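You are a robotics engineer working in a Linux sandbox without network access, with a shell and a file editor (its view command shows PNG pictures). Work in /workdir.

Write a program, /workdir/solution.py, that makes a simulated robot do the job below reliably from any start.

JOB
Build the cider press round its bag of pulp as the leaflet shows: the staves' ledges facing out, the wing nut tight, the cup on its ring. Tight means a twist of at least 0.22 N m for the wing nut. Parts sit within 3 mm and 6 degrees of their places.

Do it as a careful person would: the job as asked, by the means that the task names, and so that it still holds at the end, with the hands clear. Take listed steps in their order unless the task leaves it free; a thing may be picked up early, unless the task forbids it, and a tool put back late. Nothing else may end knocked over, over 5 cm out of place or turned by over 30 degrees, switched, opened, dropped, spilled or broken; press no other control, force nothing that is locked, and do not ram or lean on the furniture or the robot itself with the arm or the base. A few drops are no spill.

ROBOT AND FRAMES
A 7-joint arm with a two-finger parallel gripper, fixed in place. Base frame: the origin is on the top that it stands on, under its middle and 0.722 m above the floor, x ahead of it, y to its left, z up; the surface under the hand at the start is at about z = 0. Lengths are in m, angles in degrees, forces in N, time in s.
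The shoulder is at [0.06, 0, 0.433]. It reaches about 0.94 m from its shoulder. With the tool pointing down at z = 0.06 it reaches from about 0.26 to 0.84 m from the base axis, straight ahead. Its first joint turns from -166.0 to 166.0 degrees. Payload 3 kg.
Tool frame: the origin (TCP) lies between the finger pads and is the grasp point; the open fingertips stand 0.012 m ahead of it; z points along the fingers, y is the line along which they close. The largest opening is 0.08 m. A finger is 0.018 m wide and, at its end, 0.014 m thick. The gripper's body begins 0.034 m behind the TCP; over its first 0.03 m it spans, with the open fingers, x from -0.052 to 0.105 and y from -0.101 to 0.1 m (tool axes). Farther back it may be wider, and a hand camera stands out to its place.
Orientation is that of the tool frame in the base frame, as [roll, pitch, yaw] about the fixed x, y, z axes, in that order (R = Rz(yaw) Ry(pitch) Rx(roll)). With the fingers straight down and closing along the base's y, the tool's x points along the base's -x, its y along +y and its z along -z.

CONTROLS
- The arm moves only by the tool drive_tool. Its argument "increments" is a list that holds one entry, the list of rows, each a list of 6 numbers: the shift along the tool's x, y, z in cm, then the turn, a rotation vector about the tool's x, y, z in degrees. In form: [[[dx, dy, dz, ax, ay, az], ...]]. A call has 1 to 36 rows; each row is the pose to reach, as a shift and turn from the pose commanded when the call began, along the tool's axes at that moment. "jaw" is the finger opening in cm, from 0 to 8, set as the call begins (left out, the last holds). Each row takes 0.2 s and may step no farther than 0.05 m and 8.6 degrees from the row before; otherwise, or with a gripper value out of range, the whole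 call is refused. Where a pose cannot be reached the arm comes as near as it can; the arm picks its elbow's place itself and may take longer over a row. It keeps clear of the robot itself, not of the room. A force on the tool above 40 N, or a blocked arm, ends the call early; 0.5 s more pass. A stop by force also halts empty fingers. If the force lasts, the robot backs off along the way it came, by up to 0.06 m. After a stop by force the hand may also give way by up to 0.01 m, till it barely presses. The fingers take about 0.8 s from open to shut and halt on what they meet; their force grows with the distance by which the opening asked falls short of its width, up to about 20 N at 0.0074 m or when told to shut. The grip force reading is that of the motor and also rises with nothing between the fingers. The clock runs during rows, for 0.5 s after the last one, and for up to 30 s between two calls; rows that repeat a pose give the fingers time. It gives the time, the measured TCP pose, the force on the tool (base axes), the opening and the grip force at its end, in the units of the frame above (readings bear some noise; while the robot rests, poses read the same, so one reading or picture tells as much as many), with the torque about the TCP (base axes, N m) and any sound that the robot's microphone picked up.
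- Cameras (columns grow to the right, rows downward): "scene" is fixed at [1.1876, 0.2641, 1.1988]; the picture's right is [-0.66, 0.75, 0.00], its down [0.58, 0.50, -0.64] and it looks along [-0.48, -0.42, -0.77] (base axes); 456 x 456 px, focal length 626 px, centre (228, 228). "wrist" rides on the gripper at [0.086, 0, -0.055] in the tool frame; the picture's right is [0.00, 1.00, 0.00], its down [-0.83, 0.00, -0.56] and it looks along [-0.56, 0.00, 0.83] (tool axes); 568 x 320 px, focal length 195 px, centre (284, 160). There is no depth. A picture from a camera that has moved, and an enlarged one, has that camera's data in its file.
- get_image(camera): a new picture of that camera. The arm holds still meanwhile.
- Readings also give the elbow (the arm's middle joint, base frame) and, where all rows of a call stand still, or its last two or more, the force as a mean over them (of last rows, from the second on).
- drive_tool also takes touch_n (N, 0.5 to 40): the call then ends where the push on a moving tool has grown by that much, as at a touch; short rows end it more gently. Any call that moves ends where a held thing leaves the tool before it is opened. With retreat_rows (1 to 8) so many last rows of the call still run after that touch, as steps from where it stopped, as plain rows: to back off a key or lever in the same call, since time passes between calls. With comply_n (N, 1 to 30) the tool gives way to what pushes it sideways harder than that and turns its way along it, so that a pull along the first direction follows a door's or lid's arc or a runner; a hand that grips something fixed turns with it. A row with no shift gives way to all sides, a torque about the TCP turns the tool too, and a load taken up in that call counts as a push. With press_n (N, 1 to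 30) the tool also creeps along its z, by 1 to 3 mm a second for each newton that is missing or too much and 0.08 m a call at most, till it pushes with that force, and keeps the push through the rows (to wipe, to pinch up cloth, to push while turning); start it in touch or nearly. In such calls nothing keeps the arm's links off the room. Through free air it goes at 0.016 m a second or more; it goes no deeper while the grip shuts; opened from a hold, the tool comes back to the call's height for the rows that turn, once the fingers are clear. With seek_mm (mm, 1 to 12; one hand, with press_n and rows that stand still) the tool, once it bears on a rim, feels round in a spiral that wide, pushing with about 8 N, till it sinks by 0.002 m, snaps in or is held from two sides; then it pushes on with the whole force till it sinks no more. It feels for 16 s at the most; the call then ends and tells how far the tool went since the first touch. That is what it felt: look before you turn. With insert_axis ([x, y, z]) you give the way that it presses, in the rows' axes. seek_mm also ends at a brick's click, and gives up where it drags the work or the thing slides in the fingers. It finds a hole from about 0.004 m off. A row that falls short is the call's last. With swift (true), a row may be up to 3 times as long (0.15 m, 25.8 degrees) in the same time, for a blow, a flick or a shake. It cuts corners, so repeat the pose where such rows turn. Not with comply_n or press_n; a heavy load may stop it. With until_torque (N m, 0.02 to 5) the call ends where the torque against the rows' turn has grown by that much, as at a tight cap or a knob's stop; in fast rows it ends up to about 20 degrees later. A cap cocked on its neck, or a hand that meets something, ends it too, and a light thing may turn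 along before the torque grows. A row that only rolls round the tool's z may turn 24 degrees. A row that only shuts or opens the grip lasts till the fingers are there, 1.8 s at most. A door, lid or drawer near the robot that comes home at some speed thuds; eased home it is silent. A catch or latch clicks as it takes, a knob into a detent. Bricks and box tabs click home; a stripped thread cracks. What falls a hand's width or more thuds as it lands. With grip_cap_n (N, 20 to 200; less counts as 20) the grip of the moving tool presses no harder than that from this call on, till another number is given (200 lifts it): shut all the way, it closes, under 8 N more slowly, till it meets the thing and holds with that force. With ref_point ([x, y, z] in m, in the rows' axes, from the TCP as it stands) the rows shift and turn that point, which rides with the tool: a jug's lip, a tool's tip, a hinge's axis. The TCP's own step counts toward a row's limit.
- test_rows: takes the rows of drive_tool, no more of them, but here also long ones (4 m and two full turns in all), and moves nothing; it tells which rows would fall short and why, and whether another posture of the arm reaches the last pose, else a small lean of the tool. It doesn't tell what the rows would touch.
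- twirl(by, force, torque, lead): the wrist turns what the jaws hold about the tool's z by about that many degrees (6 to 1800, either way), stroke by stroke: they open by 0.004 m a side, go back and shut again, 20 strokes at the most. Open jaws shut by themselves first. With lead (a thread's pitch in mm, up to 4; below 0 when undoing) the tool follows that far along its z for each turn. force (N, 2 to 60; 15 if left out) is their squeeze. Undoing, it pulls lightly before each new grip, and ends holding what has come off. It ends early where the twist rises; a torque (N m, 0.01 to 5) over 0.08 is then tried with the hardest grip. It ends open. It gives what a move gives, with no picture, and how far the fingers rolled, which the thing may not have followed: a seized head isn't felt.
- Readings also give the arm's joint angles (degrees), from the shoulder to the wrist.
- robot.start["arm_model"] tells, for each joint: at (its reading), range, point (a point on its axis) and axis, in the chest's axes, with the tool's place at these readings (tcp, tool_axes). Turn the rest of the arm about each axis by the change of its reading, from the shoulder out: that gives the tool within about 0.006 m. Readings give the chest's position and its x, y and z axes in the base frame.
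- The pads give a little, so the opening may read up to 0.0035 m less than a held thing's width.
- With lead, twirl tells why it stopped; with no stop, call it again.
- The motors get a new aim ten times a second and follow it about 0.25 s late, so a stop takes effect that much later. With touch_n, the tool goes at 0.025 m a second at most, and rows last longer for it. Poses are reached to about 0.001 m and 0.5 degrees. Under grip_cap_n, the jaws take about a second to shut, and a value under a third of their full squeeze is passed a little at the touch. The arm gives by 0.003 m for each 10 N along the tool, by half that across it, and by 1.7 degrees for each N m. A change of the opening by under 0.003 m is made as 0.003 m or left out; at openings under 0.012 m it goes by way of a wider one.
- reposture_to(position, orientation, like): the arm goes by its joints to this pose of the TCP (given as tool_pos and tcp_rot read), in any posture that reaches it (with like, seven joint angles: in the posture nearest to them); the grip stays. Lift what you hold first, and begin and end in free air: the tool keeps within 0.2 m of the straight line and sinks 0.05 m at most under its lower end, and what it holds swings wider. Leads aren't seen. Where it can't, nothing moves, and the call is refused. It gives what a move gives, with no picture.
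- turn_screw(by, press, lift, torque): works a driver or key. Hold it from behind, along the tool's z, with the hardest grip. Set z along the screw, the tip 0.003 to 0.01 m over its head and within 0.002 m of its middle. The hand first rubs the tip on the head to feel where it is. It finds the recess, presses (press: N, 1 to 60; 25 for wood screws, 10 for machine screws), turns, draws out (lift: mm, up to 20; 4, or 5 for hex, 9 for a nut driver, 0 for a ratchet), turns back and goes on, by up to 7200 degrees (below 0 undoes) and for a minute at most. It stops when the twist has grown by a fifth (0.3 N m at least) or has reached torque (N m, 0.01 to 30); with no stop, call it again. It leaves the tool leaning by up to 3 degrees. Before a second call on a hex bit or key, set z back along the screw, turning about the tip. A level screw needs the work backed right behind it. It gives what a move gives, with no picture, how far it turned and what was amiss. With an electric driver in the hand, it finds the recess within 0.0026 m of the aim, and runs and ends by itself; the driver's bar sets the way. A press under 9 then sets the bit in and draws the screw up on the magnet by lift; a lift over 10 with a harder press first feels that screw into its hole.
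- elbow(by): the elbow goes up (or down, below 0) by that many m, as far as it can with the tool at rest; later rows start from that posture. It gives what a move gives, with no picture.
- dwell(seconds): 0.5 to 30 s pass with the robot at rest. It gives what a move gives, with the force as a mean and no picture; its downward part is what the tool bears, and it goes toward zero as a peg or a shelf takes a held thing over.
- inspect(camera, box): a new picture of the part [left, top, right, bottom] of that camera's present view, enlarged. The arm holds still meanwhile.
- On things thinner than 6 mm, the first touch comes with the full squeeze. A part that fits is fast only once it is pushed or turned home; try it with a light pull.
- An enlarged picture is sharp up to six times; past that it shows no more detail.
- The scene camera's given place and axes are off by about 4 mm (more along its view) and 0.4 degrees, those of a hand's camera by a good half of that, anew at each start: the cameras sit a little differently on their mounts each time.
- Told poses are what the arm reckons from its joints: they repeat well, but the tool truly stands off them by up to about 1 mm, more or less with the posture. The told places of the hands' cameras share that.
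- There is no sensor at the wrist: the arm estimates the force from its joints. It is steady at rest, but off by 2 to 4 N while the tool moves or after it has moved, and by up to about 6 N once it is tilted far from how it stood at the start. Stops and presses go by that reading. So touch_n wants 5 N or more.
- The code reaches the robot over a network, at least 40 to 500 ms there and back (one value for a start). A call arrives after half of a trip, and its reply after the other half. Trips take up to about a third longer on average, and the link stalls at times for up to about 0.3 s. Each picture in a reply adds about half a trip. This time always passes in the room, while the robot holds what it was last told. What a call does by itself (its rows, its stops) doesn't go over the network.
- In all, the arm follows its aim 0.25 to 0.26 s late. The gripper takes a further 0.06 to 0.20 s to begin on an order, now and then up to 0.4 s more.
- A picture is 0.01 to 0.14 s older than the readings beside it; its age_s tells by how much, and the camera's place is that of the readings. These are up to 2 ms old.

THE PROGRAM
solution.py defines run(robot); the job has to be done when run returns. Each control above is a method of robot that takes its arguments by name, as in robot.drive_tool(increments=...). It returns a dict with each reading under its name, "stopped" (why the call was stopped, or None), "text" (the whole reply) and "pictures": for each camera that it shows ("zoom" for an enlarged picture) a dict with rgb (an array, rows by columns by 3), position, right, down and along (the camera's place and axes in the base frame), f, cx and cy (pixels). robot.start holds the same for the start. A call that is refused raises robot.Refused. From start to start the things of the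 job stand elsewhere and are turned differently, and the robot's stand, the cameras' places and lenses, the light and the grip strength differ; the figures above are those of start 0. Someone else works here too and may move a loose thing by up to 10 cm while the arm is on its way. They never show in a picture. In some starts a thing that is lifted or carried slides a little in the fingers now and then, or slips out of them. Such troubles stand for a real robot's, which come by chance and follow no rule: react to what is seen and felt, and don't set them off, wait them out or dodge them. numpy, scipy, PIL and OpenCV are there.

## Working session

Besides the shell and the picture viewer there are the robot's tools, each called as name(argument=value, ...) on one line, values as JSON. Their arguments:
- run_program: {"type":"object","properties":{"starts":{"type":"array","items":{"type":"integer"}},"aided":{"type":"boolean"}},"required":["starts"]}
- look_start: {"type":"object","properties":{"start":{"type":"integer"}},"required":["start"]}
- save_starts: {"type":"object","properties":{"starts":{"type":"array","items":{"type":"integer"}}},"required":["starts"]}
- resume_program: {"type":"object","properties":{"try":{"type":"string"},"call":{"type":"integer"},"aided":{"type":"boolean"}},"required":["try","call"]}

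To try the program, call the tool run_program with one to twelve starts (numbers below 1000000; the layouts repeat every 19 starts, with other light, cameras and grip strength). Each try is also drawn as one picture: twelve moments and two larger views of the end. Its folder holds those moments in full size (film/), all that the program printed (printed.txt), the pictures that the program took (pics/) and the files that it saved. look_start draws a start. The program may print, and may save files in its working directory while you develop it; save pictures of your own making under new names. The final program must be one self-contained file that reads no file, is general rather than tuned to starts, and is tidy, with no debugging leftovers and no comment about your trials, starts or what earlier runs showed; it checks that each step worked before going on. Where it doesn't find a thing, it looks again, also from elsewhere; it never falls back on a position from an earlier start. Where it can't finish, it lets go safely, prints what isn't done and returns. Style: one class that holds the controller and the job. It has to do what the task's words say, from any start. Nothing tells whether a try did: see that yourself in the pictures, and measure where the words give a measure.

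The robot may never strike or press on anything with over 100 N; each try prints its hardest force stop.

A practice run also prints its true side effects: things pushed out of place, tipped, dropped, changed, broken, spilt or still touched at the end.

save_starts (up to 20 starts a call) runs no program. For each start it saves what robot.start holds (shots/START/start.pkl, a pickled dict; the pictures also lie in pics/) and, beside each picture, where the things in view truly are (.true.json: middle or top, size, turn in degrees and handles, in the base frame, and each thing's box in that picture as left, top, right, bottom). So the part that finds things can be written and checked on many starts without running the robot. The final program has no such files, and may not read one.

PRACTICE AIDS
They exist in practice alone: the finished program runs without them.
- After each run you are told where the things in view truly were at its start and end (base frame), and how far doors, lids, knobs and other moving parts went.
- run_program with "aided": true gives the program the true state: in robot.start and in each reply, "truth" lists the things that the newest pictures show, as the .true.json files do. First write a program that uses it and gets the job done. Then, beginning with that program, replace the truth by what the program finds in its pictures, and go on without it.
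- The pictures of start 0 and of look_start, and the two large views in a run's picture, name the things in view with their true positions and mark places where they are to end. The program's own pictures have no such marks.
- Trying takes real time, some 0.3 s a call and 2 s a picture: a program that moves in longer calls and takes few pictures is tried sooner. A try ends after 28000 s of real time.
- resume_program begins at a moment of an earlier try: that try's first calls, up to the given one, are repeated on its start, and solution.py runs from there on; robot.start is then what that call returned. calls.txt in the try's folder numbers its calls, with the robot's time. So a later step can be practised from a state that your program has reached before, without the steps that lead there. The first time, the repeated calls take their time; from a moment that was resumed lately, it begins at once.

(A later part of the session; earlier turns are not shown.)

run_program(starts=[87,88,89,90,91,92,93,94,95,96,97,98])

```text
start 87: the program ran to its end; ended at 1293 s after 911 calls; force stops 0; side effects: none; picture: runs/040_start87/film.png
truly, at the start (base frame, m): press stand middle [0.504, 0.085, 0.12], turned -136.0 degrees; stave middle [0.572, 0.367, 0.062], turned -58.0 degrees; stave middle [0.617, 0.327, 0.062], turned -130.0 degrees; stave middle [0.684, 0.235, 0.062], turned -38.0 degrees; stave middle [0.713, 0.304, 0.062], turned 49.0 degrees; stave middle [0.851, 0.309, 0.062], turned -169.0 degrees; stave middle [0.458, 0.242, 0.062], turned 29.0 degrees; stave middle [0.554, 0.453, 0.007], turned -152.0 degrees; stave middle [0.757, 0.451, 0.062], turned -22.0 degrees; hoop middle [0.775, 0.159, 0.017], turned 53.0 degrees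; half plate middle [0.304, 0.017, 0.023], turned -136.0 degrees; half plate middle [0.244, -0.04, 0.023], turned -136.0 degrees; packing block middle [0.645, 0.039, 0.019], turned 56.0 degrees; packing block middle [0.279, -0.29, 0.019], turned -152.0 degrees; iron disc middle [0.139, -0.175, 0.015], turned 57.0 degrees; enamel cup middle [0.298, 0.133, 0.024], turned 101.0 degrees
truly, at the end (base frame, m): press stand middle [0.504, 0.085, 0.12], turned -136.0 degrees; stave middle [0.523, 0.044, 0.128], turned -1.0 degrees; stave middle [0.482, 0.148, 0.128], turned -136.0 degrees; stave middle [0.567, 0.146, 0.128], turned 134.0 degrees; stave middle [0.566, 0.061, 0.128], turned 43.0 degrees; stave middle [0.584, 0.103, 0.128], turned 89.0 degrees; stave middle [0.463, 0.106, 0.128], turned -91.0 degrees; stave middle [0.526, 0.165, 0.128], turned 179.0 degrees; stave middle [0.48, 0.063, 0.128], turned -46.0 degrees; hoop middle [0.524, 0.104, 0.166], turned -136.0 degrees; half plate middle [0.545, 0.124, 0.169], turned 44.0 degrees; half plate middle [0.502, 0.083, 0.169], turned -136.0 degrees; packing block middle [0.512, 0.117, 0.193], turned 45.0 degrees; packing block middle [0.536, 0.092, 0.193], turned 47.0 degrees; iron disc middle [0.524, 0.104, 0.209], turned 140.0 degrees; enamel cup middle [0.439, 0.023, 0.045], turned 36.0 degrees
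Setback: the wing nut slid in the fingers.
Setback: the wing nut slid in the fingers.
The press is built and its wing nut is tight.

start 88: the program ran to its end; ended at 1532 s after 994 calls; force stops 0; side effects: none; picture: runs/040_start88/film.png
truly, at the start (base frame, m): press stand middle [0.307, 0.265, 0.12], turned -90.0 degrees; stave middle [0.171, 0.611, 0.062], turned 22.0 degrees; stave middle [0.144, 0.462, 0.062], turned 139.0 degrees; stave middle [0.343, 0.432, 0.062], turned 146.0 degrees; stave middle [0.129, 0.26, 0.053], turned -105.0 degrees; stave middle [0.345, 0.495, 0.062], turned -145.0 degrees; stave middle [0.394, 0.438, 0.062], turned -70.0 degrees; stave middle [0.182, 0.377, 0.062], turned -100.0 degrees; stave middle [0.157, 0.298, 0.062], turned -179.0 degrees; hoop middle [0.38, 0.637, 0.017], turned 102.0 degrees; half plate middle [0.218, 0.073, 0.023], turned -90.0 degrees; half plate middle [0.27, -0.19, 0.023], turned -27.0 degrees; packing block middle [0.331, 0.082, 0.019], turned -108.0 degrees; packing block middle [0.169, 0.181, 0.019], turned -128.0 degrees; iron disc middle [0.402, 0.023, 0.015], turned 106.0 degrees; enamel cup middle [0.248, -0.079, 0.027], turned -99.0 degrees
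truly, at the end (base frame, m): press stand middle [0.307, 0.264, 0.12], turned -90.0 degrees; stave middle [0.307, 0.231, 0.128], turned 0.0 degrees; stave middle [0.351, 0.249, 0.128], turned 45.0 degrees; stave middle [0.247, 0.291, 0.128], turned -90.0 degrees; stave middle [0.265, 0.249, 0.128], turned -45.0 degrees; stave middle [0.368, 0.292, 0.128], turned 90.0 degrees; stave middle [0.307, 0.352, 0.128], turned -180.0 degrees; stave middle [0.35, 0.335, 0.128], turned 135.0 degrees; stave middle [0.265, 0.335, 0.128], turned -135.0 degrees; hoop middle [0.308, 0.292, 0.166], turned -90.0 degrees; half plate middle [0.308, 0.322, 0.169], turned 90.0 degrees; half plate middle [0.31, 0.26, 0.169], turned -89.0 degrees; packing block middle [0.326, 0.294, 0.193], turned 95.0 degrees; packing block middle [0.291, 0.29, 0.193], turned -87.0 degrees; iron disc middle [0.307, 0.291, 0.209], turned 48.0 degrees; enamel cup middle [0.308, 0.175, 0.045], turned 123.0 degrees
Setback: a part was not where it had been.
Setback: the hand did not get where it was to go: None.
Setback: the hand did not get where it was to go: None.
Not done: half plate not in its place.

start 89: the program ran to its end; ended at 1671 s after 1042 calls; force stops 0; side effects: none; picture: runs/040_start89/film.png
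truly, at the start (base frame, m): press stand middle [0.324, 0.294, 0.12], turned -1.0 degrees; stave middle [0.184, 0.434, 0.062], turned 101.0 degrees; stave middle [0.151, 0.703, 0.062], turned 179.0 degrees; stave middle [0.22, 0.632, 0.062], turned 64.0 degrees; stave middle [0.357, 0.533, 0.062], turned -84.0 degrees; stave middle [0.141, 0.651, 0.062], turned -10.0 degrees; stave middle [0.377, 0.593, 0.062], turned -111.0 degrees; stave middle [0.438, 0.428, 0.062], turned 111.0 degrees; stave middle [0.152, 0.799, 0.062], turned 37.0 degrees; hoop middle [0.363, 0.745, 0.017], turned 75.0 degrees; half plate middle [0.216, 0.143, 0.023], turned -90.0 degrees; half plate middle [0.302, -0.116, 0.023], turned 0.0 degrees; packing block middle [0.398, -0.073, 0.019], turned 149.0 degrees; packing block middle [0.161, 0.279, 0.019], turned -87.0 degrees; iron disc middle [0.197, -0.027, 0.015], turned -90.0 degrees; enamel cup middle [0.286, 0.005, 0.027], turned 47.0 degrees
truly, at the end (base frame, m): press stand middle [0.324, 0.294, 0.12], turned -1.0 degrees; stave middle [0.341, 0.337, 0.128], turned 134.0 degrees; stave middle [0.253, 0.253, 0.128], turned -46.0 degrees; stave middle [0.237, 0.296, 0.128], turned -91.0 degrees; stave middle [0.256, 0.339, 0.128], turned -136.0 degrees; stave middle [0.339, 0.251, 0.128], turned 43.0 degrees; stave middle [0.299, 0.355, 0.128], turned 179.0 degrees; stave middle [0.296, 0.234, 0.128], turned -2.0 degrees; stave middle [0.357, 0.293, 0.128], turned 89.0 degrees; hoop middle [0.298, 0.294, 0.166], turned 179.0 degrees; half plate middle [0.267, 0.294, 0.169], turned 178.0 degrees; half plate middle [0.327, 0.293, 0.169], turned -2.0 degrees; packing block middle [0.297, 0.312, 0.193], turned -1.0 degrees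; packing block middle [0.296, 0.277, 0.193], turned 179.0 degrees; iron disc middle [0.296, 0.294, 0.209], turned -83.0 degrees; enamel cup middle [0.414, 0.291, 0.045], turned 94.0 degrees
Setback: a part was not where it had been.
Setback: a part was not where it had been.
Setback: the stave slipped out of the fingers.
Setback: a hoop does not sit as it should.
Setback: the fingers did not come down on a half plate as they should.
The press is built and its wing nut is tight.

start 90: the program ran to its end; ended at 1375 s after 964 calls; force stops 0; side effects: none; picture: runs/040_start90/film.png
truly, at the start (base frame, m): press stand middle [0.517, 0.089, 0.12], turned -134.0 degrees; stave middle [0.619, 0.295, 0.062], turned 150.0 degrees; stave middle [0.502, 0.256, 0.062], turned -168.0 degrees; stave middle [0.435, 0.331, 0.016], turned -85.0 degrees; stave middle [0.731, 0.102, 0.062], turned -117.0 degrees; stave middle [0.618, 0.222, 0.062], turned 116.0 degrees; stave middle [0.791, 0.428, 0.062], turned 69.0 degrees; stave middle [0.662, 0.025, 0.062], turned -51.0 degrees; stave middle [0.378, 0.271, 0.007], turned 36.0 degrees; hoop middle [0.828, 0.286, 0.017], turned 54.0 degrees; half plate middle [0.322, 0.117, 0.023], turned -111.0 degrees; half plate middle [0.333, -0.022, 0.023], turned -58.0 degrees; packing block middle [0.373, -0.061, 0.019], turned -134.0 degrees; packing block middle [0.411, -0.098, 0.019], turned -134.0 degrees; iron disc middle [0.342, -0.173, 0.015], turned -15.0 degrees; enamel cup middle [0.479, -0.109, 0.027], turned -111.0 degrees
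truly, at the end (base frame, m): press stand middle [0.517, 0.089, 0.12], turned -134.0 degrees; stave middle [0.579, 0.066, 0.128], turned 45.0 degrees; stave middle [0.492, 0.15, 0.128], turned -134.0 degrees; stave middle [0.596, 0.109, 0.128], turned 91.0 degrees; stave middle [0.493, 0.065, 0.128], turned -44.0 degrees; stave middle [0.578, 0.152, 0.128], turned 136.0 degrees; stave middle [0.536, 0.048, 0.128], turned 1.0 degrees; stave middle [0.476, 0.108, 0.128], turned -89.0 degrees; stave middle [0.535, 0.169, 0.128], turned -180.0 degrees; hoop middle [0.537, 0.109, 0.166], turned -134.0 degrees; half plate middle [0.515, 0.087, 0.169], turned -135.0 degrees; half plate middle [0.556, 0.13, 0.169], turned 46.0 degrees; packing block middle [0.522, 0.121, 0.193], turned -135.0 degrees; packing block middle [0.548, 0.095, 0.193], turned 45.0 degrees; iron disc middle [0.535, 0.109, 0.209], turned -162.0 degrees; enamel cup middle [0.453, 0.024, 0.045], turned -2.0 degrees
Setback: the stave slipped out of the fingers.
Setback: the stave slipped out of the fingers.
Setback: the stave slid in the fingers.
Setback: the stave slid in the fingers.
Setback: the stave slid in the fingers.
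Setback: the stave slipped out of the fingers.
Setback: the hoop slid in the fingers.
Setback: the half plate slid in the fingers.
The press is built and its wing nut is tight.

start 91: the program ran to its end; ended at 1541 s after 1035 calls; force stops 0; side effects: none; picture: runs/040_start91/film.png
truly, at the start (base frame, m): press stand middle [0.307, 0.345, 0.12], turned -90.0 degrees; stave middle [0.077, 0.735, 0.007], turned -104.0 degrees; stave middle [0.25, 0.807, 0.062], turned 68.0 degrees; stave middle [0.149, 0.773, 0.062], turned 136.0 degrees; stave middle [0.302, 0.543, 0.062], turned -130.0 degrees; stave middle [0.385, 0.731, 0.062], turned -172.0 degrees; stave middle [0.43, 0.474, 0.062], turned 12.0 degrees; stave middle [0.194, 0.772, 0.062], turned 58.0 degrees; stave middle [0.445, 0.399, 0.062], turned 140.0 degrees; hoop middle [0.443, 0.593, 0.017], turned 11.0 degrees; half plate middle [0.217, 0.154, 0.023], turned -90.0 degrees; half plate middle [0.272, -0.085, 0.023], turned -80.0 degrees; packing block middle [0.356, 0.154, 0.019], turned -19.0 degrees; packing block middle [0.436, 0.196, 0.019], turned -84.0 degrees; iron disc middle [0.168, 0.247, 0.015], turned -70.0 degrees; enamel cup middle [0.28, 0.003, 0.027], turned -90.0 degrees
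truly, at the end (base frame, m): press stand middle [0.307, 0.345, 0.12], turned -91.0 degrees; stave middle [0.266, 0.416, 0.128], turned -136.0 degrees; stave middle [0.349, 0.329, 0.128], turned 44.0 degrees; stave middle [0.368, 0.371, 0.128], turned 89.0 degrees; stave middle [0.247, 0.374, 0.128], turned -91.0 degrees; stave middle [0.351, 0.415, 0.128], turned 134.0 degrees; stave middle [0.308, 0.433, 0.128], turned 179.0 degrees; stave middle [0.306, 0.313, 0.128], turned -1.0 degrees; stave middle [0.264, 0.331, 0.128], turned -46.0 degrees; hoop middle [0.307, 0.372, 0.166], turned -91.0 degrees; half plate middle [0.307, 0.403, 0.169], turned 89.0 degrees; half plate middle [0.307, 0.343, 0.169], turned -91.0 degrees; packing block middle [0.326, 0.373, 0.193], turned 89.0 degrees; packing block middle [0.29, 0.373, 0.193], turned 90.0 degrees; iron disc middle [0.307, 0.373, 0.209], turned -140.0 degrees; enamel cup middle [0.305, 0.255, 0.045], turned -96.0 degrees
Setback: the stave slid in the fingers.
Setback: the hand has too little room at a disc.
The press is built and its wing nut is tight.

start 92: the program ran to its end; ended at 1317 s after 582 calls; force stops 0; side effects: cp stave6 on the floor; picture: runs/040_start92/film.png
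truly, at the start (base frame, m): press stand middle [0.296, 0.34, 0.12], turned -91.0 degrees; stave middle [0.142, 0.632, 0.062], turned 146.0 degrees; stave middle [0.185, 0.809, 0.062], turned 52.0 degrees; stave middle [0.273, 0.493, 0.062], turned -116.0 degrees; stave middle [0.431, 0.426, 0.062], turned -36.0 degrees; stave middle [0.223, 0.576, 0.062], turned -58.0 degrees; stave middle [0.34, 0.77, 0.062], turned 22.0 degrees; stave middle [0.141, 0.543, 0.062], turned 32.0 degrees; stave middle [0.266, 0.778, 0.062], turned 115.0 degrees; hoop middle [0.425, 0.619, 0.017], turned -50.0 degrees; half plate middle [0.142, 0.334, 0.023], turned 7.0 degrees; half plate middle [0.226, 0.108, 0.023], turned 172.0 degrees; packing block middle [0.294, 0.132, 0.019], turned -91.0 degrees; packing block middle [0.391, 0.16, 0.019], turned 36.0 degrees; iron disc middle [0.179, -0.02, 0.015], turned -91.0 degrees; enamel cup middle [0.264, -0.119, 0.027], turned -17.0 degrees
truly, at the end (base frame, m): press stand middle [0.296, 0.34, 0.12], turned -91.0 degrees; stave middle [0.142, 0.632, 0.062], turned 146.0 degrees; stave middle [0.185, 0.809, 0.062], turned 52.0 degrees; stave middle [0.273, 0.493, 0.062], turned -116.0 degrees; stave middle [0.431, 0.426, 0.062], turned -36.0 degrees; stave middle [0.223, 0.576, 0.062], turned -58.0 degrees; stave middle [0.141, 0.543, 0.062], turned 32.0 degrees; stave middle [0.266, 0.778, 0.062], turned 115.0 degrees; hoop middle [0.425, 0.619, 0.017], turned -50.0 degrees; half plate middle [0.142, 0.334, 0.023], turned 7.0 degrees; half plate middle [0.226, 0.108, 0.023], turned 172.0 degrees; packing block middle [0.294, 0.132, 0.019], turned -91.0 degrees; packing block middle [0.391, 0.16, 0.019], turned 36.0 degrees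; iron disc middle [0.179, -0.02, 0.015], turned -91.0 degrees; enamel cup middle [0.264, -0.119, 0.027], turned -17.0 degrees; wing nut middle [0.375, -0.025, 0.022], turned 37.0 degrees
Setback: the hand did not get where it was to go: None.
Setback: a part was not where it had been.
Setback: no free way for the arm.
Setback: no free way for the arm.
Setback: the hand did not get where it was to go: None.
Setback: the hand did not get where it was to go: None.
Setback: the stave slipped out of the fingers.
Stopped: a stave is not to be found.
Not done: stave not in its place, stave not in its place, stave not in its place, stave not in its place, stave not in its place, stave not in its place, stave not in its place, stave not in its place, hoop not in its place, half plate not in its place, half plate not in its place, block not in its place, block not in its place, disc not in its place, wing nut not in its place, cup not in its place, wing nut not tight.

start 93: the program ran to its end; ended at 1955 s after 1049 calls; force stops 0; side effects: none; picture: runs/040_start93/film.png
truly, at the start (base frame, m): press stand middle [0.299, 0.348, 0.12], turned -90.0 degrees; stave middle [0.181, 0.775, 0.062], turned -155.0 degrees; stave middle [0.161, 0.699, 0.062], turned 162.0 degrees; stave middle [0.29, 0.772, 0.062], turned 180.0 degrees; stave middle [0.337, 0.516, 0.062], turned 5.0 degrees; stave middle [0.234, 0.501, 0.062], turned -32.0 degrees; stave middle [0.282, 0.808, 0.062], turned -99.0 degrees; stave middle [0.067, 0.77, 0.007], turned -98.0 degrees; stave middle [0.171, 0.368, 0.062], turned -118.0 degrees; hoop middle [0.422, 0.695, 0.017], turned -108.0 degrees; half plate middle [0.209, 0.156, 0.023], turned -90.0 degrees; half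 plate middle [0.122, 0.27, 0.021], turned 128.0 degrees; packing block middle [0.301, 0.14, 0.019], turned -90.0 degrees; packing block middle [0.281, -0.017, 0.019], turned -166.0 degrees; iron disc middle [0.256, -0.104, 0.015], turned 113.0 degrees; enamel cup middle [0.406, -0.031, 0.027], turned 100.0 degrees
truly, at the end (base frame, m): press stand middle [0.303, 0.338, 0.12], turned -91.0 degrees; stave middle [0.303, 0.304, 0.128], turned -1.0 degrees; stave middle [0.364, 0.365, 0.128], turned 90.0 degrees; stave middle [0.347, 0.407, 0.128], turned 135.0 degrees; stave middle [0.304, 0.426, 0.128], turned 179.0 degrees; stave middle [0.261, 0.408, 0.128], turned -136.0 degrees; stave middle [0.346, 0.322, 0.128], turned 45.0 degrees; stave middle [0.26, 0.323, 0.128], turned -46.0 degrees; stave middle [0.243, 0.366, 0.128], turned -91.0 degrees; hoop middle [0.304, 0.364, 0.166], turned 90.0 degrees; half plate middle [0.304, 0.332, 0.169], turned -91.0 degrees; half plate middle [0.304, 0.394, 0.169], turned 89.0 degrees; packing block middle [0.321, 0.357, 0.193], turned 90.0 degrees; packing block middle [0.285, 0.366, 0.193], turned 90.0 degrees; iron disc middle [0.304, 0.366, 0.209], turned 177.0 degrees; enamel cup middle [0.302, 0.248, 0.045], turned 172.0 degrees
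Setback: the stave slipped out of the fingers.
Setback: the stave slipped out of the fingers.
Setback: the stave slipped out of the fingers.
Setback: the hoop slipped out of the fingers.
Setback: the hoop slid in the fingers.
Setback: a hoop does not sit as it should.
Setback: the disc slid in the fingers.
Setback: the wing nut slipped out of the fingers.
Setback: the cup slipped out of the fingers.
Not done: half plate not in its place.

start 94: the program ran to its end; ended at 1696 s after 1099 calls; force stops 0; side effects: none; picture: runs/040_start94/film.png
truly, at the start (base frame, m): press stand middle [0.453, 0.034, 0.12], turned -135.0 degrees; stave middle [0.63, 0.318, 0.062], turned -120.0 degrees; stave middle [0.368, 0.16, 0.062], turned 69.0 degrees; stave middle [0.437, 0.206, 0.062], turned -146.0 degrees; stave middle [0.252, 0.165, 0.016], turned -29.0 degrees; stave middle [0.54, 0.34, 0.062], turned -94.0 degrees; stave middle [0.699, 0.428, 0.062], turned 46.0 degrees; stave middle [0.428, 0.323, 0.016], turned -158.0 degrees; stave middle [0.66, 0.366, 0.062], turned -113.0 degrees; hoop middle [0.797, 0.293, 0.017], turned 20.0 degrees; half plate middle [0.078, -0.241, 0.023], turned -63.0 degrees; half plate middle [0.194, -0.094, 0.023], turned -135.0 degrees; packing block middle [0.281, -0.056, 0.019], turned -80.0 degrees; packing block middle [0.251, 0.051, 0.019], turned 50.0 degrees; iron disc middle [0.38, -0.172, 0.015], turned 23.0 degrees; enamel cup middle [0.19, -0.187, 0.027], turned -135.0 degrees
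truly, at the end (base frame, m): press stand middle [0.453, 0.035, 0.12], turned -136.0 degrees; stave middle [0.514, 0.01, 0.128], turned 43.0 degrees; stave middle [0.533, 0.052, 0.128], turned 89.0 degrees; stave middle [0.431, 0.098, 0.128], turned -136.0 degrees; stave middle [0.412, 0.055, 0.128], turned -92.0 degrees; stave middle [0.516, 0.095, 0.128], turned 134.0 degrees; stave middle [0.474, 0.114, 0.128], turned 179.0 degrees; stave middle [0.471, -0.007, 0.128], turned -1.0 degrees; stave middle [0.429, 0.012, 0.128], turned -46.0 degrees; hoop middle [0.471, 0.053, 0.166], turned -137.0 degrees; half plate middle [0.496, 0.074, 0.169], turned 44.0 degrees; half plate middle [0.451, 0.032, 0.169], turned -136.0 degrees; packing block middle [0.486, 0.04, 0.193], turned 43.0 degrees; packing block middle [0.461, 0.066, 0.193], turned 43.0 degrees; iron disc middle [0.473, 0.053, 0.209], turned -77.0 degrees; enamel cup middle [0.388, -0.027, 0.045], turned -142.0 degrees
Setback: the stave slipped out of the fingers.
Setback: the stave slipped out of the fingers.
Setback: a stave does not sit as it should.
The press is built and its wing nut is tight.

start 95: the program ran to its end; ended at 1646 s after 1106 calls; force stops 0; side effects: none; picture: runs/040_start95/film.png
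truly, at the start (base frame, m): press stand middle [0.391, -0.297, 0.12], turned 179.0 degrees; stave middle [0.863, -0.202, 0.062], turned -141.0 degrees; stave middle [0.489, -0.188, 0.062], turned 172.0 degrees; stave middle [0.526, -0.436, 0.062], turned 2.0 degrees; stave middle [0.622, -0.452, 0.062], turned -120.0 degrees; stave middle [0.596, -0.068, 0.007], turned 180.0 degrees; stave middle [0.751, -0.128, 0.053], turned -167.0 degrees; stave middle [0.709, -0.386, 0.062], turned 76.0 degrees; stave middle [0.537, -0.07, 0.007], turned -28.0 degrees; hoop middle [0.816, -0.361, 0.017], turned 86.0 degrees; half plate middle [0.2, -0.204, 0.023], turned 179.0 degrees; half plate middle [0.118, -0.203, 0.023], turned 179.0 degrees; packing block middle [-0.005, -0.281, 0.019], turned -7.0 degrees; packing block middle [0.142, -0.363, 0.019], turned 113.0 degrees; iron disc middle [0.03, -0.181, 0.015], turned 179.0 degrees; enamel cup middle [0.327, -0.141, 0.027], turned -73.0 degrees
truly, at the end (base frame, m): press stand middle [0.392, -0.298, 0.12], turned 179.0 degrees; stave middle [0.359, -0.298, 0.128], turned -90.0 degrees; stave middle [0.461, -0.342, 0.128], turned 44.0 degrees; stave middle [0.376, -0.341, 0.128], turned -45.0 degrees; stave middle [0.48, -0.299, 0.128], turned 90.0 degrees; stave middle [0.462, -0.257, 0.128], turned 134.0 degrees; stave middle [0.42, -0.238, 0.128], turned 179.0 degrees; stave middle [0.419, -0.359, 0.128], turned -1.0 degrees; stave middle [0.377, -0.256, 0.128], turned -136.0 degrees; hoop middle [0.418, -0.299, 0.166], turned 0.0 degrees; half plate middle [0.39, -0.299, 0.169], turned 179.0 degrees; half plate middle [0.449, -0.298, 0.169], turned -1.0 degrees; packing block middle [0.421, -0.283, 0.193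], turned -179.0 degrees; packing block middle [0.42, -0.317, 0.193], turned 180.0 degrees; iron disc middle [0.42, -0.299, 0.209], turned 116.0 degrees; enamel cup middle [0.303, -0.296, 0.045], turned 56.0 degrees
Setback: the hand did not get where it was to go: None.
Setback: the hand did not get where it was to go: None.
Setback: the stave slipped out of the fingers.
Setback: the hoop slid in the fingers.
Setback: the half plate slipped out of the fingers.
Setback: a part was not where it had been.
Not done: block not in its place.

start 96: the program ran to its end; ended at 1502 s after 964 calls; force stops 0; side effects: none; picture: runs/040_start96/film.png
truly, at the start (base frame, m): press stand middle [0.292, 0.252, 0.12], turned -91.0 degrees; stave middle [0.151, 0.363, 0.062], turned -87.0 degrees; stave middle [0.275, 0.6, 0.062], turned -80.0 degrees; stave middle [0.409, 0.333, 0.062], turned -107.0 degrees; stave middle [0.134, 0.279, 0.062], turned 82.0 degrees; stave middle [0.154, 0.672, 0.062], turned -146.0 degrees; stave middle [0.282, 0.681, 0.062], turned -180.0 degrees; stave middle [0.06, 0.488, 0.007], turned 106.0 degrees; stave middle [0.217, 0.669, 0.062], turned -57.0 degrees; hoop middle [0.419, 0.589, 0.017], turned 19.0 degrees; half plate middle [0.198, 0.062, 0.023], turned -91.0 degrees; half plate middle [0.197, -0.02, 0.023], turned -91.0 degrees; packing block middle [0.277, -0.011, 0.019], turned -90.0 degrees; packing block middle [0.323, 0.096, 0.019], turned 6.0 degrees; iron disc middle [0.048, 0.274, 0.006], turned -62.0 degrees; enamel cup middle [0.264, -0.153, 0.027], turned -35.0 degrees
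truly, at the end (base frame, m): press stand middle [0.291, 0.251, 0.12], turned -91.0 degrees; stave middle [0.334, 0.235, 0.128], turned 44.0 degrees; stave middle [0.231, 0.279, 0.128], turned -91.0 degrees; stave middle [0.335, 0.32, 0.128], turned 134.0 degrees; stave middle [0.249, 0.237, 0.128], turned -46.0 degrees; stave middle [0.293, 0.339, 0.128], turned 179.0 degrees; stave middle [0.291, 0.219, 0.128], turned -1.0 degrees; stave middle [0.25, 0.322, 0.128], turned -136.0 degrees; stave middle [0.352, 0.278, 0.128], turned 89.0 degrees; hoop middle [0.292, 0.278, 0.166], turned -91.0 degrees; half plate middle [0.292, 0.248, 0.169], turned -90.0 degrees; half plate middle [0.292, 0.308, 0.169], turned 89.0 degrees; packing block middle [0.309, 0.278, 0.193], turned 89.0 degrees; packing block middle [0.274, 0.279, 0.193], turned 89.0 degrees; iron disc middle [0.291, 0.278, 0.209], turned -61.0 degrees; enamel cup middle [0.29, 0.161, 0.045], turned -66.0 degrees
Setback: the hoop slid in the fingers.
The press is built and its wing nut is tight.

start 97: the program ran to its end; ended at 1561 s after 909 calls; force stops 0; side effects: none; picture: runs/040_start97/film.png
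truly, at the start (base frame, m): press stand middle [0.152, 0.378, 0.118], turned 159.0 degrees; stave middle [0.136, 0.699, 0.062], turned -136.0 degrees; stave middle [0.331, 0.771, 0.062], turned 49.0 degrees; stave middle [0.268, 0.782, 0.062], turned 2.0 degrees; stave middle [0.201, 0.775, 0.062], turned 0.0 degrees; stave middle [0.201, 0.648, 0.062], turned -73.0 degrees; stave middle [0.39, 0.529, 0.062], turned -136.0 degrees; stave middle [0.391, 0.426, 0.062], turned 139.0 degrees; stave middle [0.375, 0.473, 0.062], turned 91.0 degrees; hoop middle [0.348, 0.647, 0.017], turned -90.0 degrees; half plate middle [0.188, 0.207, 0.023], turned -102.0 degrees; half plate middle [0.195, 0.082, 0.023], turned -90.0 degrees; packing block middle [0.355, 0.353, 0.019], turned 77.0 degrees; packing block middle [0.392, 0.156, 0.019], turned 70.0 degrees; iron disc middle [0.294, -0.092, 0.015], turned 28.0 degrees; enamel cup middle [0.307, 0.185, 0.027], turned -108.0 degrees
truly, at the end (base frame, m): press stand middle [0.151, 0.378, 0.118], turned 159.0 degrees; stave middle [0.198, 0.425, 0.127], turned 159.0 degrees; stave middle [0.12, 0.39, 0.125], turned -111.0 degrees; stave middle [0.155, 0.312, 0.126], turned -20.0 degrees; stave middle [0.232, 0.347, 0.128], turned 69.0 degrees; stave middle [0.121, 0.344, 0.125], turned -65.0 degrees; stave middle [0.201, 0.314, 0.127], turned 24.0 degrees; stave middle [0.152, 0.424, 0.125], turned -156.0 degrees; stave middle [0.231, 0.394, 0.128], turned 114.0 degrees; hoop middle [0.173, 0.369, 0.165], turned -21.0 degrees; half plate middle [0.203, 0.36, 0.168], turned -19.0 degrees; half plate middle [0.147, 0.378, 0.167], turned 160.0 degrees; packing block middle [0.168, 0.352, 0.191], turned 159.0 degrees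; packing block middle [0.185, 0.385, 0.192], turned 160.0 degrees; iron disc middle [0.174, 0.369, 0.207], turned 116.0 degrees; enamel cup middle [0.07, 0.411, 0.041], turned -14.0 degrees
Setback: the block slid in the fingers.
Not done: block not in its place.

start 98: the program ran to its end; ended at 1428 s after 1001 calls; force stops 0; side effects: none; picture: runs/040_start98/film.png
truly, at the start (base frame, m): press stand middle [0.376, 0.208, 0.117], turned 145.0 degrees; stave middle [0.712, 0.418, 0.062], turned -50.0 degrees; stave middle [0.637, 0.179, 0.062], turned 83.0 degrees; stave middle [0.585, 0.059, 0.062], turned 49.0 degrees; stave middle [0.64, 0.039, 0.062], turned 38.0 degrees; stave middle [0.841, 0.412, 0.062], turned -3.0 degrees; stave middle [0.807, 0.457, 0.062], turned -65.0 degrees; stave middle [0.585, 0.486, 0.016], turned -147.0 degrees; stave middle [0.563, 0.14, 0.062], turned 16.0 degrees; hoop middle [0.812, 0.228, 0.017], turned -62.0 degrees; half plate middle [0.329, 0.033, 0.023], turned -135.0 degrees; half plate middle [0.517, -0.018, 0.023], turned 55.0 degrees; packing block middle [0.383, -0.043, 0.019], turned -135.0 degrees; packing block middle [0.394, -0.158, 0.019], turned 47.0 degrees; iron disc middle [0.191, -0.194, 0.015], turned 61.0 degrees; enamel cup middle [0.262, -0.065, 0.027], turned 177.0 degrees
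truly, at the end (base frame, m): press stand middle [0.376, 0.21, 0.117], turned 145.0 degrees; stave middle [0.349, 0.229, 0.123], turned -125.0 degrees; stave middle [0.363, 0.145, 0.125], turned -35.0 degrees; stave middle [0.339, 0.184, 0.124], turned -80.0 degrees; stave middle [0.433, 0.244, 0.125], turned 145.0 degrees; stave middle [0.458, 0.205, 0.126], turned 100.0 degrees; stave middle [0.448, 0.16, 0.127], turned 55.0 degrees; stave middle [0.388, 0.254, 0.123], turned -170.0 degrees; stave middle [0.408, 0.135, 0.127], turned 10.0 degrees; hoop middle [0.397, 0.196, 0.163], turned 145.0 degrees; half plate middle [0.422, 0.178, 0.168], turned -36.0 degrees; half plate middle [0.374, 0.211, 0.165], turned 145.0 degrees; packing block middle [0.386, 0.182, 0.19], turned -35.0 degrees; packing block middle [0.407, 0.21, 0.19], turned -35.0 degrees; iron disc middle [0.395, 0.197, 0.206], turned 30.0 degrees; enamel cup middle [0.305, 0.258, 0.038], turned -56.0 degrees
Setback: the stave slid in the fingers.
Setback: the stave slid in the fingers.
The press is built and its wing nut is tight.
```

```bash
cd /workdir; export OMP_NUM_THREADS=1 OPENBLAS_NUM_THREADS=1; cat dev/t_stack.py | head -20; for s in 87 88 89 90 91 93 94 95 96 97 98; do echo "$s lag $(grep ' lag ' runs/040_start$s/log.txt | tail -2 | awk '{printf "%s ",$2}') grip $(grep gripped runs/040_start$s/log.txt | tail -1 | awk '{print $4}') cup time $(grep -E '## state 1[56] ' runs/040_start$s/log.txt | awk '{t[NR]=$5} END{print t[2]-t[1]}') $(grep -c nudged runs/040_start$s/log.txt) nudges; stops $(grep -c 'wound True' runs/040_start$s/log.txt)"; done; (timeout 500 python3 dev/t_creep.py runs/040_start8* runs/040_start9[01] > /tmp/c1.txt &  timeout 500 python3 dev/t_creep.py runs/040_start9[3-8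] > /tmp/c2.txt; wait); cat /tmp/c1.txt /tmp/c2.txt
```

```text
"""t_stack.py RUN : plates and blocks fitted in each logged view from the disc on"""
import sys; sys.path.insert(0,'/workdir/dev')
from t_views import *
import re
np.set_printoptions(suppress=True,precision=1,linewidth=170,legacy='1.25')
run=glob.glob('runs/%s*'%sys.argv[1])[0]; L=open(run+'/log.txt').read(); L=L[L.index('squeezed'):]; rng=np.random.default_rng(0)
for l in L.split('\n'):
    m=re.search(r'\[view (\d+)',l)

    if l.startswith('==') or 'Setback' in l or 'seated' in l or ('turned' in l and ('True' in l or abs(float(re.findall(r'\[(.*?)\]',l)[1].split()[2]))>.1)): print(l[:90])
    if m:
        v,T,O,tag=getview(run,int(m[1]))
        if tag not in('stand','final'): continue
        O=O+T; st=next(t for t in O if t.name=='stand'); out=[]
        for t in O:
            if t.name in('half plate','block'):
                f=refit(make_thing(t.name,t.pose),[v],O[:0]+[o for o in O if o is not t]+[st],leeway(2.5,.2,.2,3),rng); q=inverse(st.pose)@f.pose
                out.append('%s %5.1f %5.1f %4.1f (%.2f,%3.0f)'%(t.name[0],q[0,3]*1e3,q[1,3]*1e3,(bearing(q[:3,0])+90)%180-90,f.support,f.evidence))
        print(m[1],' | '.join(out))
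87 lag -0.0496 9.31  grip 39.6 cup time 45.4 9 nudges; stops 0
88 lag 0.13 6.23  grip 28.8 cup time 59 9 nudges; stops 0
89 lag 0.095 6.91  grip 44.0 cup time 65.9 9 nudges; stops 0
90 lag 0.35 23.64  grip 24.1 cup time 51 8 nudges; stops 0
91 lag -0.0859 24.12  grip 40.3 cup time 46.6 10 nudges; stops 0
93 lag 2.71 34.58  grip 41.1 cup time 104.6 5 nudges; stops 0
94 lag 5.53 35.0  grip 35.7 cup time 60.7 11 nudges; stops 0
95 lag -0.0646 9.87  grip 44.3 cup time 55.7 4 nudges; stops 0
96 lag 0.0226 12.73  grip 36.1 cup time 58.6 9 nudges; stops 0
97 lag 0.26 19.72  grip 20.8 cup time 66.6 5 nudges; stops 0
98 lag -0.0539 17.26  grip 23.0 cup time 70.9 9 nudges; stops 0
040/87  2.3> 3.0 |  0.3> 1.5 |  0.9 -0.1 -0.2 >  1.8 -0.4 -0.0 | -0.5  0.4  0.6 > -0.2 -0.0  0.4
040/89  0.3> 0.4 | -0.3>-0.0 |  0.7 -0.2 -0.2 >  0.9 -0.5 -0.3 | -0.6 -0.7 -0.2 > -1.0 -1.1 -0.6
040/90 -0.2>-0.2 | -0.3>-0.5 |  0.4  0.2 -0.3 >  0.6 -0.1 -0.6 | -1.6 -0.2 -0.1 > -1.1 -0.5  0.2
040/91 -0.0> 0.9 | -0.2> 1.3 |  1.2  0.3 -0.0 >  1.2  0.9 -0.2 | -1.0 -0.1 -0.1 > -0.7 -0.5  0.2
040/94 -0.1>-0.6 | -0.6>-0.2 |  1.1  0.4  0.9 >  2.3  0.8  0.4 | -1.1  0.7  0.3 > -1.1  1.4  0.1
040/96 -0.1> 0.1 |  0.0> 0.2 |  1.1  0.2  1.0 >  1.7  0.7  1.2 | -1.3  0.2  0.2 > -0.5 -0.1 -0.1
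040/98 -0.1>-0.4 | -0.2>-0.1 | -0.3  0.8 -0.5 > -0.7  0.9 -0.3 | -0.8 -0.6 -0.4 > -1.6 -1.0 -0.9
```

```bash
cd /workdir && export OMP_NUM_THREADS=1 OPENBLAS_NUM_THREADS=1; cat > dev/t_stack.py <<'E'
"""t_stack.py RUN [every]: plates and blocks tracked through the logged views from the squeeze on"""
import sys; sys.path.insert(0,'/workdir/dev')
from t_views import *
import re
run=glob.glob('runs/%s*'%sys.argv[1])[0]; L=open(run+'/log.txt').read(); L=L[L.index('squeezed'):]; rng=np.random.default_rng(0)
Q=None; last=None; n=0
for l in L.split('\n'):
    m=re.search(r'\[view (\d+)',l)
    if l.startswith('==') or 'Setback' in l: print(l[:60])
    if ' lag ' in l and abs(float(l.split()[1]))>1: print(l)
    if m:
        v,T,O,tag=getview(run,int(m[1]))
        if tag not in('stand','final'): continue
        O=O+T; st=next(t for t in O if t.name=='stand'); out=[]
        P=[t for t in O if t.name in('half plate','block')]
        key=lambda t:(t.name,-((inverse(st.pose)@t.pose@pose(t.shape.centre))[:2,3]@[1,1]))
        P.sort(key=key)
        if Q is None or n<2: Q=[inverse(st.pose)@t.pose for t in P]
        n+=1
        if len(P)!=len(Q): continue
        for t,q in zip(P,Q): t.pose=st.pose@q
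        row=[]
        for k,t in enumerate(P):
            f=refit(make_thing(t.name,t.pose),[v],[o for o in O if o is not t]+[st],leeway(2.5,.2,.2,3),rng); q=inverse(st.pose)@f.pose
            ok=f.support>.55 and f.evidence>12
            if ok: Q[k]=q
            row+=[q[0,3]*1e3,q[1,3]*1e3,(bearing(q[:3,0])+90)%180-90] if ok else [np.nan]*3
            out.append('%s %5.1f %5.1f %4.1f'%(t.name[0],*row[-3:]) if ok else '%s%17s'%(t.name[0],'-'))
        if last is None or tag=='final' or np.nanmax(np.abs(np.array(row)-last),initial=0)>1.0:
            print(m[1],tag[0],' | '.join(out)); last=np.where(np.isnan(row),0 if last is None else last,row)
E
(timeout 280 python3 dev/t_stack.py 040_start93 > /tmp/c1.txt & timeout 280 python3 dev/t_stack.py 040_start97 > /tmp/c2.txt; wait); cat /tmp/c1.txt | head -40; echo; cat /tmp/c2.txt | head -30
```

```text
217 s b   8.7  17.3  0.5 | b   0.6 -18.1  0.3 | h   4.9   0.8 -0.7 | h                -
219 s b   7.0  17.3  0.5 | b   0.7 -18.1  0.3 | h   4.8   0.7 -0.4 | h   1.9   0.2  0.0
== 1318 disc seat [ 256.8 -103.2    9. ][ 0.   0.  89.4] gri
Setback: the disc slid in the fingers.
226 s b   8.8  17.5  0.2 | b   0.1 -18.9  0.1 | h   4.9   0.8 -0.1 | h                -
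== 1381 wing nut seat [290.8  51.3   9. ][  0.   0. 175.] gr
Setback: the wing nut slipped out of the fingers.
== 1424 wing nut seat [289.7  52.2   9. ][  0.    0.  176.1]
241 s b   8.1  17.8  0.4 | b  -0.4 -18.8 -0.4 | h   3.7   2.0 -0.9 | h   1.0   1.0  0.5
245 s b                - | b                - | h   3.6   1.8 -0.6 | h  -0.1   0.4 -0.1
246 s b   8.5  17.3  0.3 | b  -0.1 -19.2  0.0 | h   4.2   0.1 -0.6 | h   1.2  -0.6  2.0
248 s b   8.7  17.8  0.7 | b   0.1 -19.0  0.7 | h   4.1   0.6 -0.8 | h   1.3   0.5 -0.5
250 s b   8.7  17.6  0.5 | b  -0.0 -19.0  0.2 | h   4.4   1.7  0.1 | h   1.7   1.9 -1.2
262 s b   8.4  17.2  0.5 | b  -0.2 -19.2 -0.1 | h   3.9   1.8 -1.0 | h   1.1   1.5 -1.3
    lag 2.71 True 0 0
    lag 34.58 True 1 0
== 1817 cup seat [406.5 -29.7   9. ][ 0.   0.  89.1] grip [ 
Setback: the cup slipped out of the fingers.
== 1868 cup seat [411.7 -42.4   9. ][ 0.   0.  -4.7] grip [ 
295 f b   8.7  16.5  0.6 | b   0.2 -18.8  0.2 | h   4.5   0.8  0.2 | h   1.4   0.8 -1.2
296 f b   9.4  16.5 -2.4 | b   0.4 -17.8  0.0 | h   4.1   1.6 -1.8 | h  -0.5  -0.1 -0.4
297 f b                - | b   0.2 -17.2  0.0 | h   4.7  -0.5 -0.4 | h   1.8  -1.3  0.2
298 f b   8.5  18.5 -0.6 | b   0.0 -17.6 -0.0 | h                - | h   1.7   0.6  0.4

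180 s b   0.8  17.8  0.1 | b  -3.7 -18.5  0.3 | h                - | h                -
182 s b   0.6  17.6 -0.0 | b  -3.7 -18.6  0.2 | h                - | h   0.5   0.3  1.5
== 990 disc seat [293.9 -93.    9. ][ 0.   0.  92.9] grip [ 
188 s b   1.1  18.1 -0.5 | b  -4.3 -18.0  0.2 | h   1.3   1.0  0.8 | h   0.5   0.2  0.4
== 1046 wing nut stage [377.2 -38.3   9. ][ 0.   0.  93.1] g
== 1096 wing nut seat [-28.4 578.6   0. ][  0.   0. -30.] gr
202 s b  -0.3  18.1 -0.5 | b  -3.5 -18.3  0.8 | h   0.5   1.8  0.1 | h   0.3   0.6  1.5
204 s b   1.8  17.2  0.1 | b                - | h   1.3   0.1  0.3 | h   1.1  -2.0  1.1
205 s b   0.9  18.0 -0.2 | b  -3.4 -17.8 -0.7 | h   1.1   0.9  0.6 | h   0.6   0.3  0.8
207 s b   0.2  17.8  0.3 | b  -3.7 -17.9  0.6 | h   1.3   0.9  0.5 | h  -0.7  -0.0  0.5
209 s b                - | b  -3.6 -18.2 -0.2 | h   1.5   0.2  0.7 | h   0.3   0.1  1.8
211 s b                - | b                - | h   1.5   0.0  0.7 | h  -0.0  -0.1  0.7
223 s b   0.8  17.5 -0.2 | b  -3.4 -17.7  1.2 | h   1.3   0.1  0.9 | h   0.3   0.4  1.4
227 s b   0.6  17.6  1.0 | b  -3.3 -18.2  0.9 | h   1.8   0.5  0.9 | h   0.1   0.2  1.4
231 s b   0.6  16.7 -0.0 | b  -3.6 -18.5  0.9 | h   1.0  -0.4  1.2 | h   0.1  -0.6  1.7
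235 s b   0.4  16.8  0.5 | b  -4.5 -19.0  0.1 | h                - | h  -1.3   1.3  2.8
    lag 19.72 True 1 0
== 1466 cup seat [306.5 184.6   9. ][ 0.  0. 90.] grip [ 0. 
249 f b   0.1  15.7 -0.6 | b  -3.9 -18.4  1.1 | h   0.8  -0.3  1.5 | h                -
250 f b   1.0  17.8  0.9 | b  -3.5 -18.8  1.2 | h   2.2  -0.1  0.0 | h  -0.3  -0.5  2.2
251 f b   0.6  17.4  0.4 | b  -4.4 -18.5 -0.2 | h   1.4   0.4  1.1 | h   0.8  -1.2  0.8
252 f b  -0.2  18.7 -0.1 | b  -4.8 -18.5  1.1 | h  -0.0   2.4  0.7 | h  -1.6   0.4  0.5
```

```bash
cd /workdir && f(){ awk "/## state $2 /{p=1} p{print} /## state $3 /{if(p)exit}" runs/040_start$1/log.txt | grep -vE "round |^  File|^    |Traceback|swing off|confirm|held |\[view" | cut -c1-125; }; echo 93; f 93 9 13 | grep -vE "feel None|drop|gripped" | head -64
```

```text
93
## state 9 time 1049.8 cpu 146
== 1050 half plate seat [209.3 185.7   9. ][  0.    0.  -90.2] grip [26.  22.  34.5][180.  40.  90.] [ -61.   81.   52.  147.
  stand moved [ 0.87  0.2  -0.34  0.14  0.08 -5.34] support 0.81 40.71
  stand moved [-0.1  -0.19  0.28 -0.08 -0.16  2.79] support 0.8 74.08
  line up [0.69 0.08 0.12] [ 0.29 -0.25  0.2 ]
  stand moved [ 0.17  0.12 -0.09  0.03  0.12 -0.03] support 0.8 72.74
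  line up [-0.24  0.03 -0.16] [ 0.17 -0.28  0.06]
  feel stopped in row 33: TOUCH short [-0.51 -0.36  3.94] force [-0.8 -0.6 -0.5]
  seated? [-0.89 -0.81 -0.06] 0 0
  stand moved [-0.78  0.19 -0.43  0.47 -0.07  0.36] support 0.8 177.98
  in seat [  0.2  -0.4 146.5][-0.4 -0.1 -0.2] [0.77, 0.77] 30.21
## state 10 time 1130.1 cpu 149
== 1130 half plate seat [142.5 248.8  11.3][ -9.6   8.4 127. ] grip [ 26.  -22.   34.5][180. -30.  90.] [ 71.  32.   3. 153. 
  stand moved [-0.47 -0.13  0.42 -0.68 -0.14  4.  ] support 0.82 74.56
  stand moved [ 0.25 -0.27 -0.14  0.11  0.15 -0.78] support 0.81 44.69
  line up [0.45 0.62 0.2 ] [ 0.07 -0.23 -0.09]
  stand moved [-0.11  0.02  0.1   0.01 -0.02 -0.53] support 0.84 45.63
  line up [-0.    0.14 -0.55] [0.12 0.15 0.05]
  feel stopped in row 32: TOUCH short [-0.03 -0.52  4.72] force [-0.8  0.1  0. ]
  seated? [-0.08 -0.04  0.72] 0 0
  stand moved [ 0.55  0.24 -0.13  0.23 -0.12  0.8 ] support 0.8 163.49
  in seat [ -0.8   0.1 147.9][  0.5  -1.  179.3] [0.85, 0.85] 63.78
## state 11 time 1183.3 cpu 151
== 1183 block seat [301.9 140.9   9. ][ 0.   0.  90.3] grip [-20.   0.  18.][180.   0.   0.] [ 39.  40.  -2. 141. 146.   2. -
refused [ -1.3  14.8  59.2 122.1  97.4 -26.9 -38.7] [-18.31  19.07  72.35 140.53 -30.32  37.59 -12.  ] 2
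refused [ -1.3  14.8  59.2 122.1  97.4 -26.9 -38.7] [ -9.8   16.94  65.77 131.32  33.54   5.34 -25.35] 1
  stand moved [-0.57 -0.01  0.8  -0.32 -0.15  3.93] support 0.79 86.86
  stand moved [-0.33 -0.26 -0.11  0.1   0.03  0.55] support 0.67 64.52
  line up [ 0.79  0.41 -0.28] [ 0.26 -0.27  0.07]
  stand moved [ 0.07  0.17 -0.01 -0.07 -0.03 -1.25] support 0.75 68.46
  line up [-0.23 -0.66  0.13] [0.17 0.23 0.13]
  stand moved [ 0.02 -0.15  0.08  0.03  0.16  2.04] support 0.74 65.44
  line up [0.51 0.41 0.08] [-0.32  0.14  0.01]
  feel stopped in row 13: TOUCH short [ 0.08 -0.41  3.35] force [-0.6  1.6 -1.4]
  seated? [ 0.64  0.11 -0.65] 0 0
  stand moved [ 0.15  0.57  0.19 -0.16  0.06 -0.76] support 0.76 114.95
  in seat [  0.2  20.6 172.9][0.2 0.1 0.5] [0.75, 0.8] 36.23
## state 12 time 1239.6 cpu 154
== 1240 block seat [281.3 -16.2   9. ][   0.     0.  -166.2] grip [-20.   0.  18.][-180.    0. -180.] [ -20.   40.    5.  146
refused [   8.8    1.5   14.8  155.  -145.5  -27.2  -57.8] [ -15.13   -2.31   94.15  138.22 -122.87   12.12  -10.13] 2
refused [   8.8    1.5   14.8  155.  -145.5  -27.2  -57.8] [  -3.16   -0.4    54.48  146.61 -134.19   -7.54  -33.97] 1
  stand moved [ 0.85 -1.33 -0.94  0.28 -0.35 17.33] support 0.24 173.4
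  stand moved [ 3.3  -9.89  0.24  1.22 -0.97 -6.46] support 0.61 173.44
  stand moved [ 0.39 -0.06 -0.52 -1.05  0.61 -1.66] support 0.75 162.67
  line up [ 0.46 -0.04  0.45] [-0.0058 -0.0881 -0.0677]
  feel stopped in row 12: TOUCH short [-0.   -0.43  4.41] force [ 1.   1.7 -1.2]
  seated? [ 0.4  -0.48  0.41] 0 0
  stand moved [-0.29  0.13  0.05 -0.03  0.12  3.59] support 0.74 181.18
  in seat [  0.5 -19.6 173.6][  0.    0.1 179.9] [0.78, 0.78] 34.96
## state 13 time 1296.2 cpu 158
```

```bash
cd /workdir && f(){ awk "/## state $2 /{p=1} p{print} /## state $3 /{if(p)exit}" runs/040_start$1/log.txt | grep -vE "round |^  File|^    |Traceback|swing off|confirm|\[view" | cut -c1-125; }; echo 97; f 97 12 14 | grep -vE "feel None|drop|gripped" | head -32
```

```text
97
## state 12 time 916.0 cpu 89
== 916 block seat [391.  156.2   9. ][   0.     0.  -110.1] grip [34.  0. 21.][180.  30.   0.] [ -63.   69.   39.  139. -141.
  held block change [ 0.07 -0.42 -0.28 -3.58 -1.67 -5.18] support [0.68, 0.7] 15.0 0.0196
  held block change [-0.01 -0.13  0.03 -0.46 -0.31 -0.46] support [0.61, 0.65, 0.61, 0.49, 0.6, 0.35, 0.3, 0.11, 0.35, 0.61, 
  stand moved [ 0.85 -0.24  0.56  0.25 -0.04 -0.89] support 0.83 65.13
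  held block change [ 5.39 -0.04  0.23  3.58 39.25  0.46] support [0.54, 0.56, 0.66, 0.65, 0.63, 0.21, 0.19, 0.0023, 0.46, 0.
Setback: the block slid in the fingers.
  held block change [-0.05 -0.07  0.24  0.62 -0.45  0.2 ] support [0.62, 0.66, 0.64, 0.67, 0.56, 0.27, 0.24, 0.14, 0.59, 0.59
  stand moved [-0.17  0.11 -0.39 -0.    0.01 -2.33] support 0.85 60.82
  held block change [  1.15  -0.25   0.28   0.88 -45.73  -0.93] support [0.61, 0.67, 0.52, 0.51, 0.59, 0.18, 0.12, 0.18, 0.58
  stand moved [ 0.31  0.07  0.22 -0.09 -0.07 -3.57] support 0.81 132.11
  line up [-1.82  0.58  1.58] [0.78 2.48 0.41]
  held block change [ 0.02 -0.08 -0.16  1.71  1.94  1.29] support [0.66, 0.66, 0.54, 0.59, 0.61, 0.22, 0.2, 0.16, 0.44, 0.54,
  stand moved [-0.19  0.15  0.03  0.   -0.07 -0.4 ] support 0.83 145.75
  line up [ 0.32  0.39 -0.27] [-0.04 -0.03 -0.13]
  feel stopped in row 12: TOUCH short [-0.46  0.49  3.94] force [ 0.8 -0.2  1.1]
  seated? [-0.41  0.81 -0.06] 0 0
  stand moved [-0.39 -0.2  -0.42 -0.01  0.07  1.35] support 0.82 201.75
  in seat [ -0.3 -21.1 172.8][  0.    0.7 179.4] [0.7, 0.78] 27.61
## state 13 time 974.1 cpu 93
  stand moved [ 0.02 -0.03 -0.02 -0.37 -0.8   1.88] support 0.76 154.77
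  stand moved [ 0.12  0.06  0.57  0.71  1.25 -5.12] support 0.75 154.22
  squeezed 0.0562 [ 0.3 -0.1  1.5] 0.1
  stand moved [ 0.02 -0.06 -0.32 -0.04 -0.55  0.98] support 0.76 158.97
  in seat [  0.6  17.7 173.8][-1.2  0.7  0.2] [0.74, 0.37] 46.51
  stand moved [ 0.14 -0.07 -0.17 -0.53 -0.73  3.45] support 0.79 156.17
  in seat [  0.8 -18.3 174. ][ -0.7  -0.1 179.9] [0.51, 0.41] 48.17
== 990 disc seat [293.9 -93.    9. ][ 0.   0.  92.9] grip [ 0.   0.  13.5][180.   0. -20.] [ -4.  41.  -5. 144. 147.   6. -48
  held disc change [-0.39 -0.49  0.09 -0.07 -2.4  -2.03] support [0.74, 0.76] 36.82 0.0551
refused [-44.7  17.1  34.4 154.3 139.9 -14.8 -45.3] [-14.37  -2.47  48.56 155.76  85.5   11.07  13.35] 2
  held disc change [ 0.02 -0.02  0.04  1.26  1.72 -0.18] support [0.74, 0.75] 37.54 0.0551
  stand moved [-1.5  -0.11 -0.28  0.47  0.72  7.24] support 0.71 139.87
```

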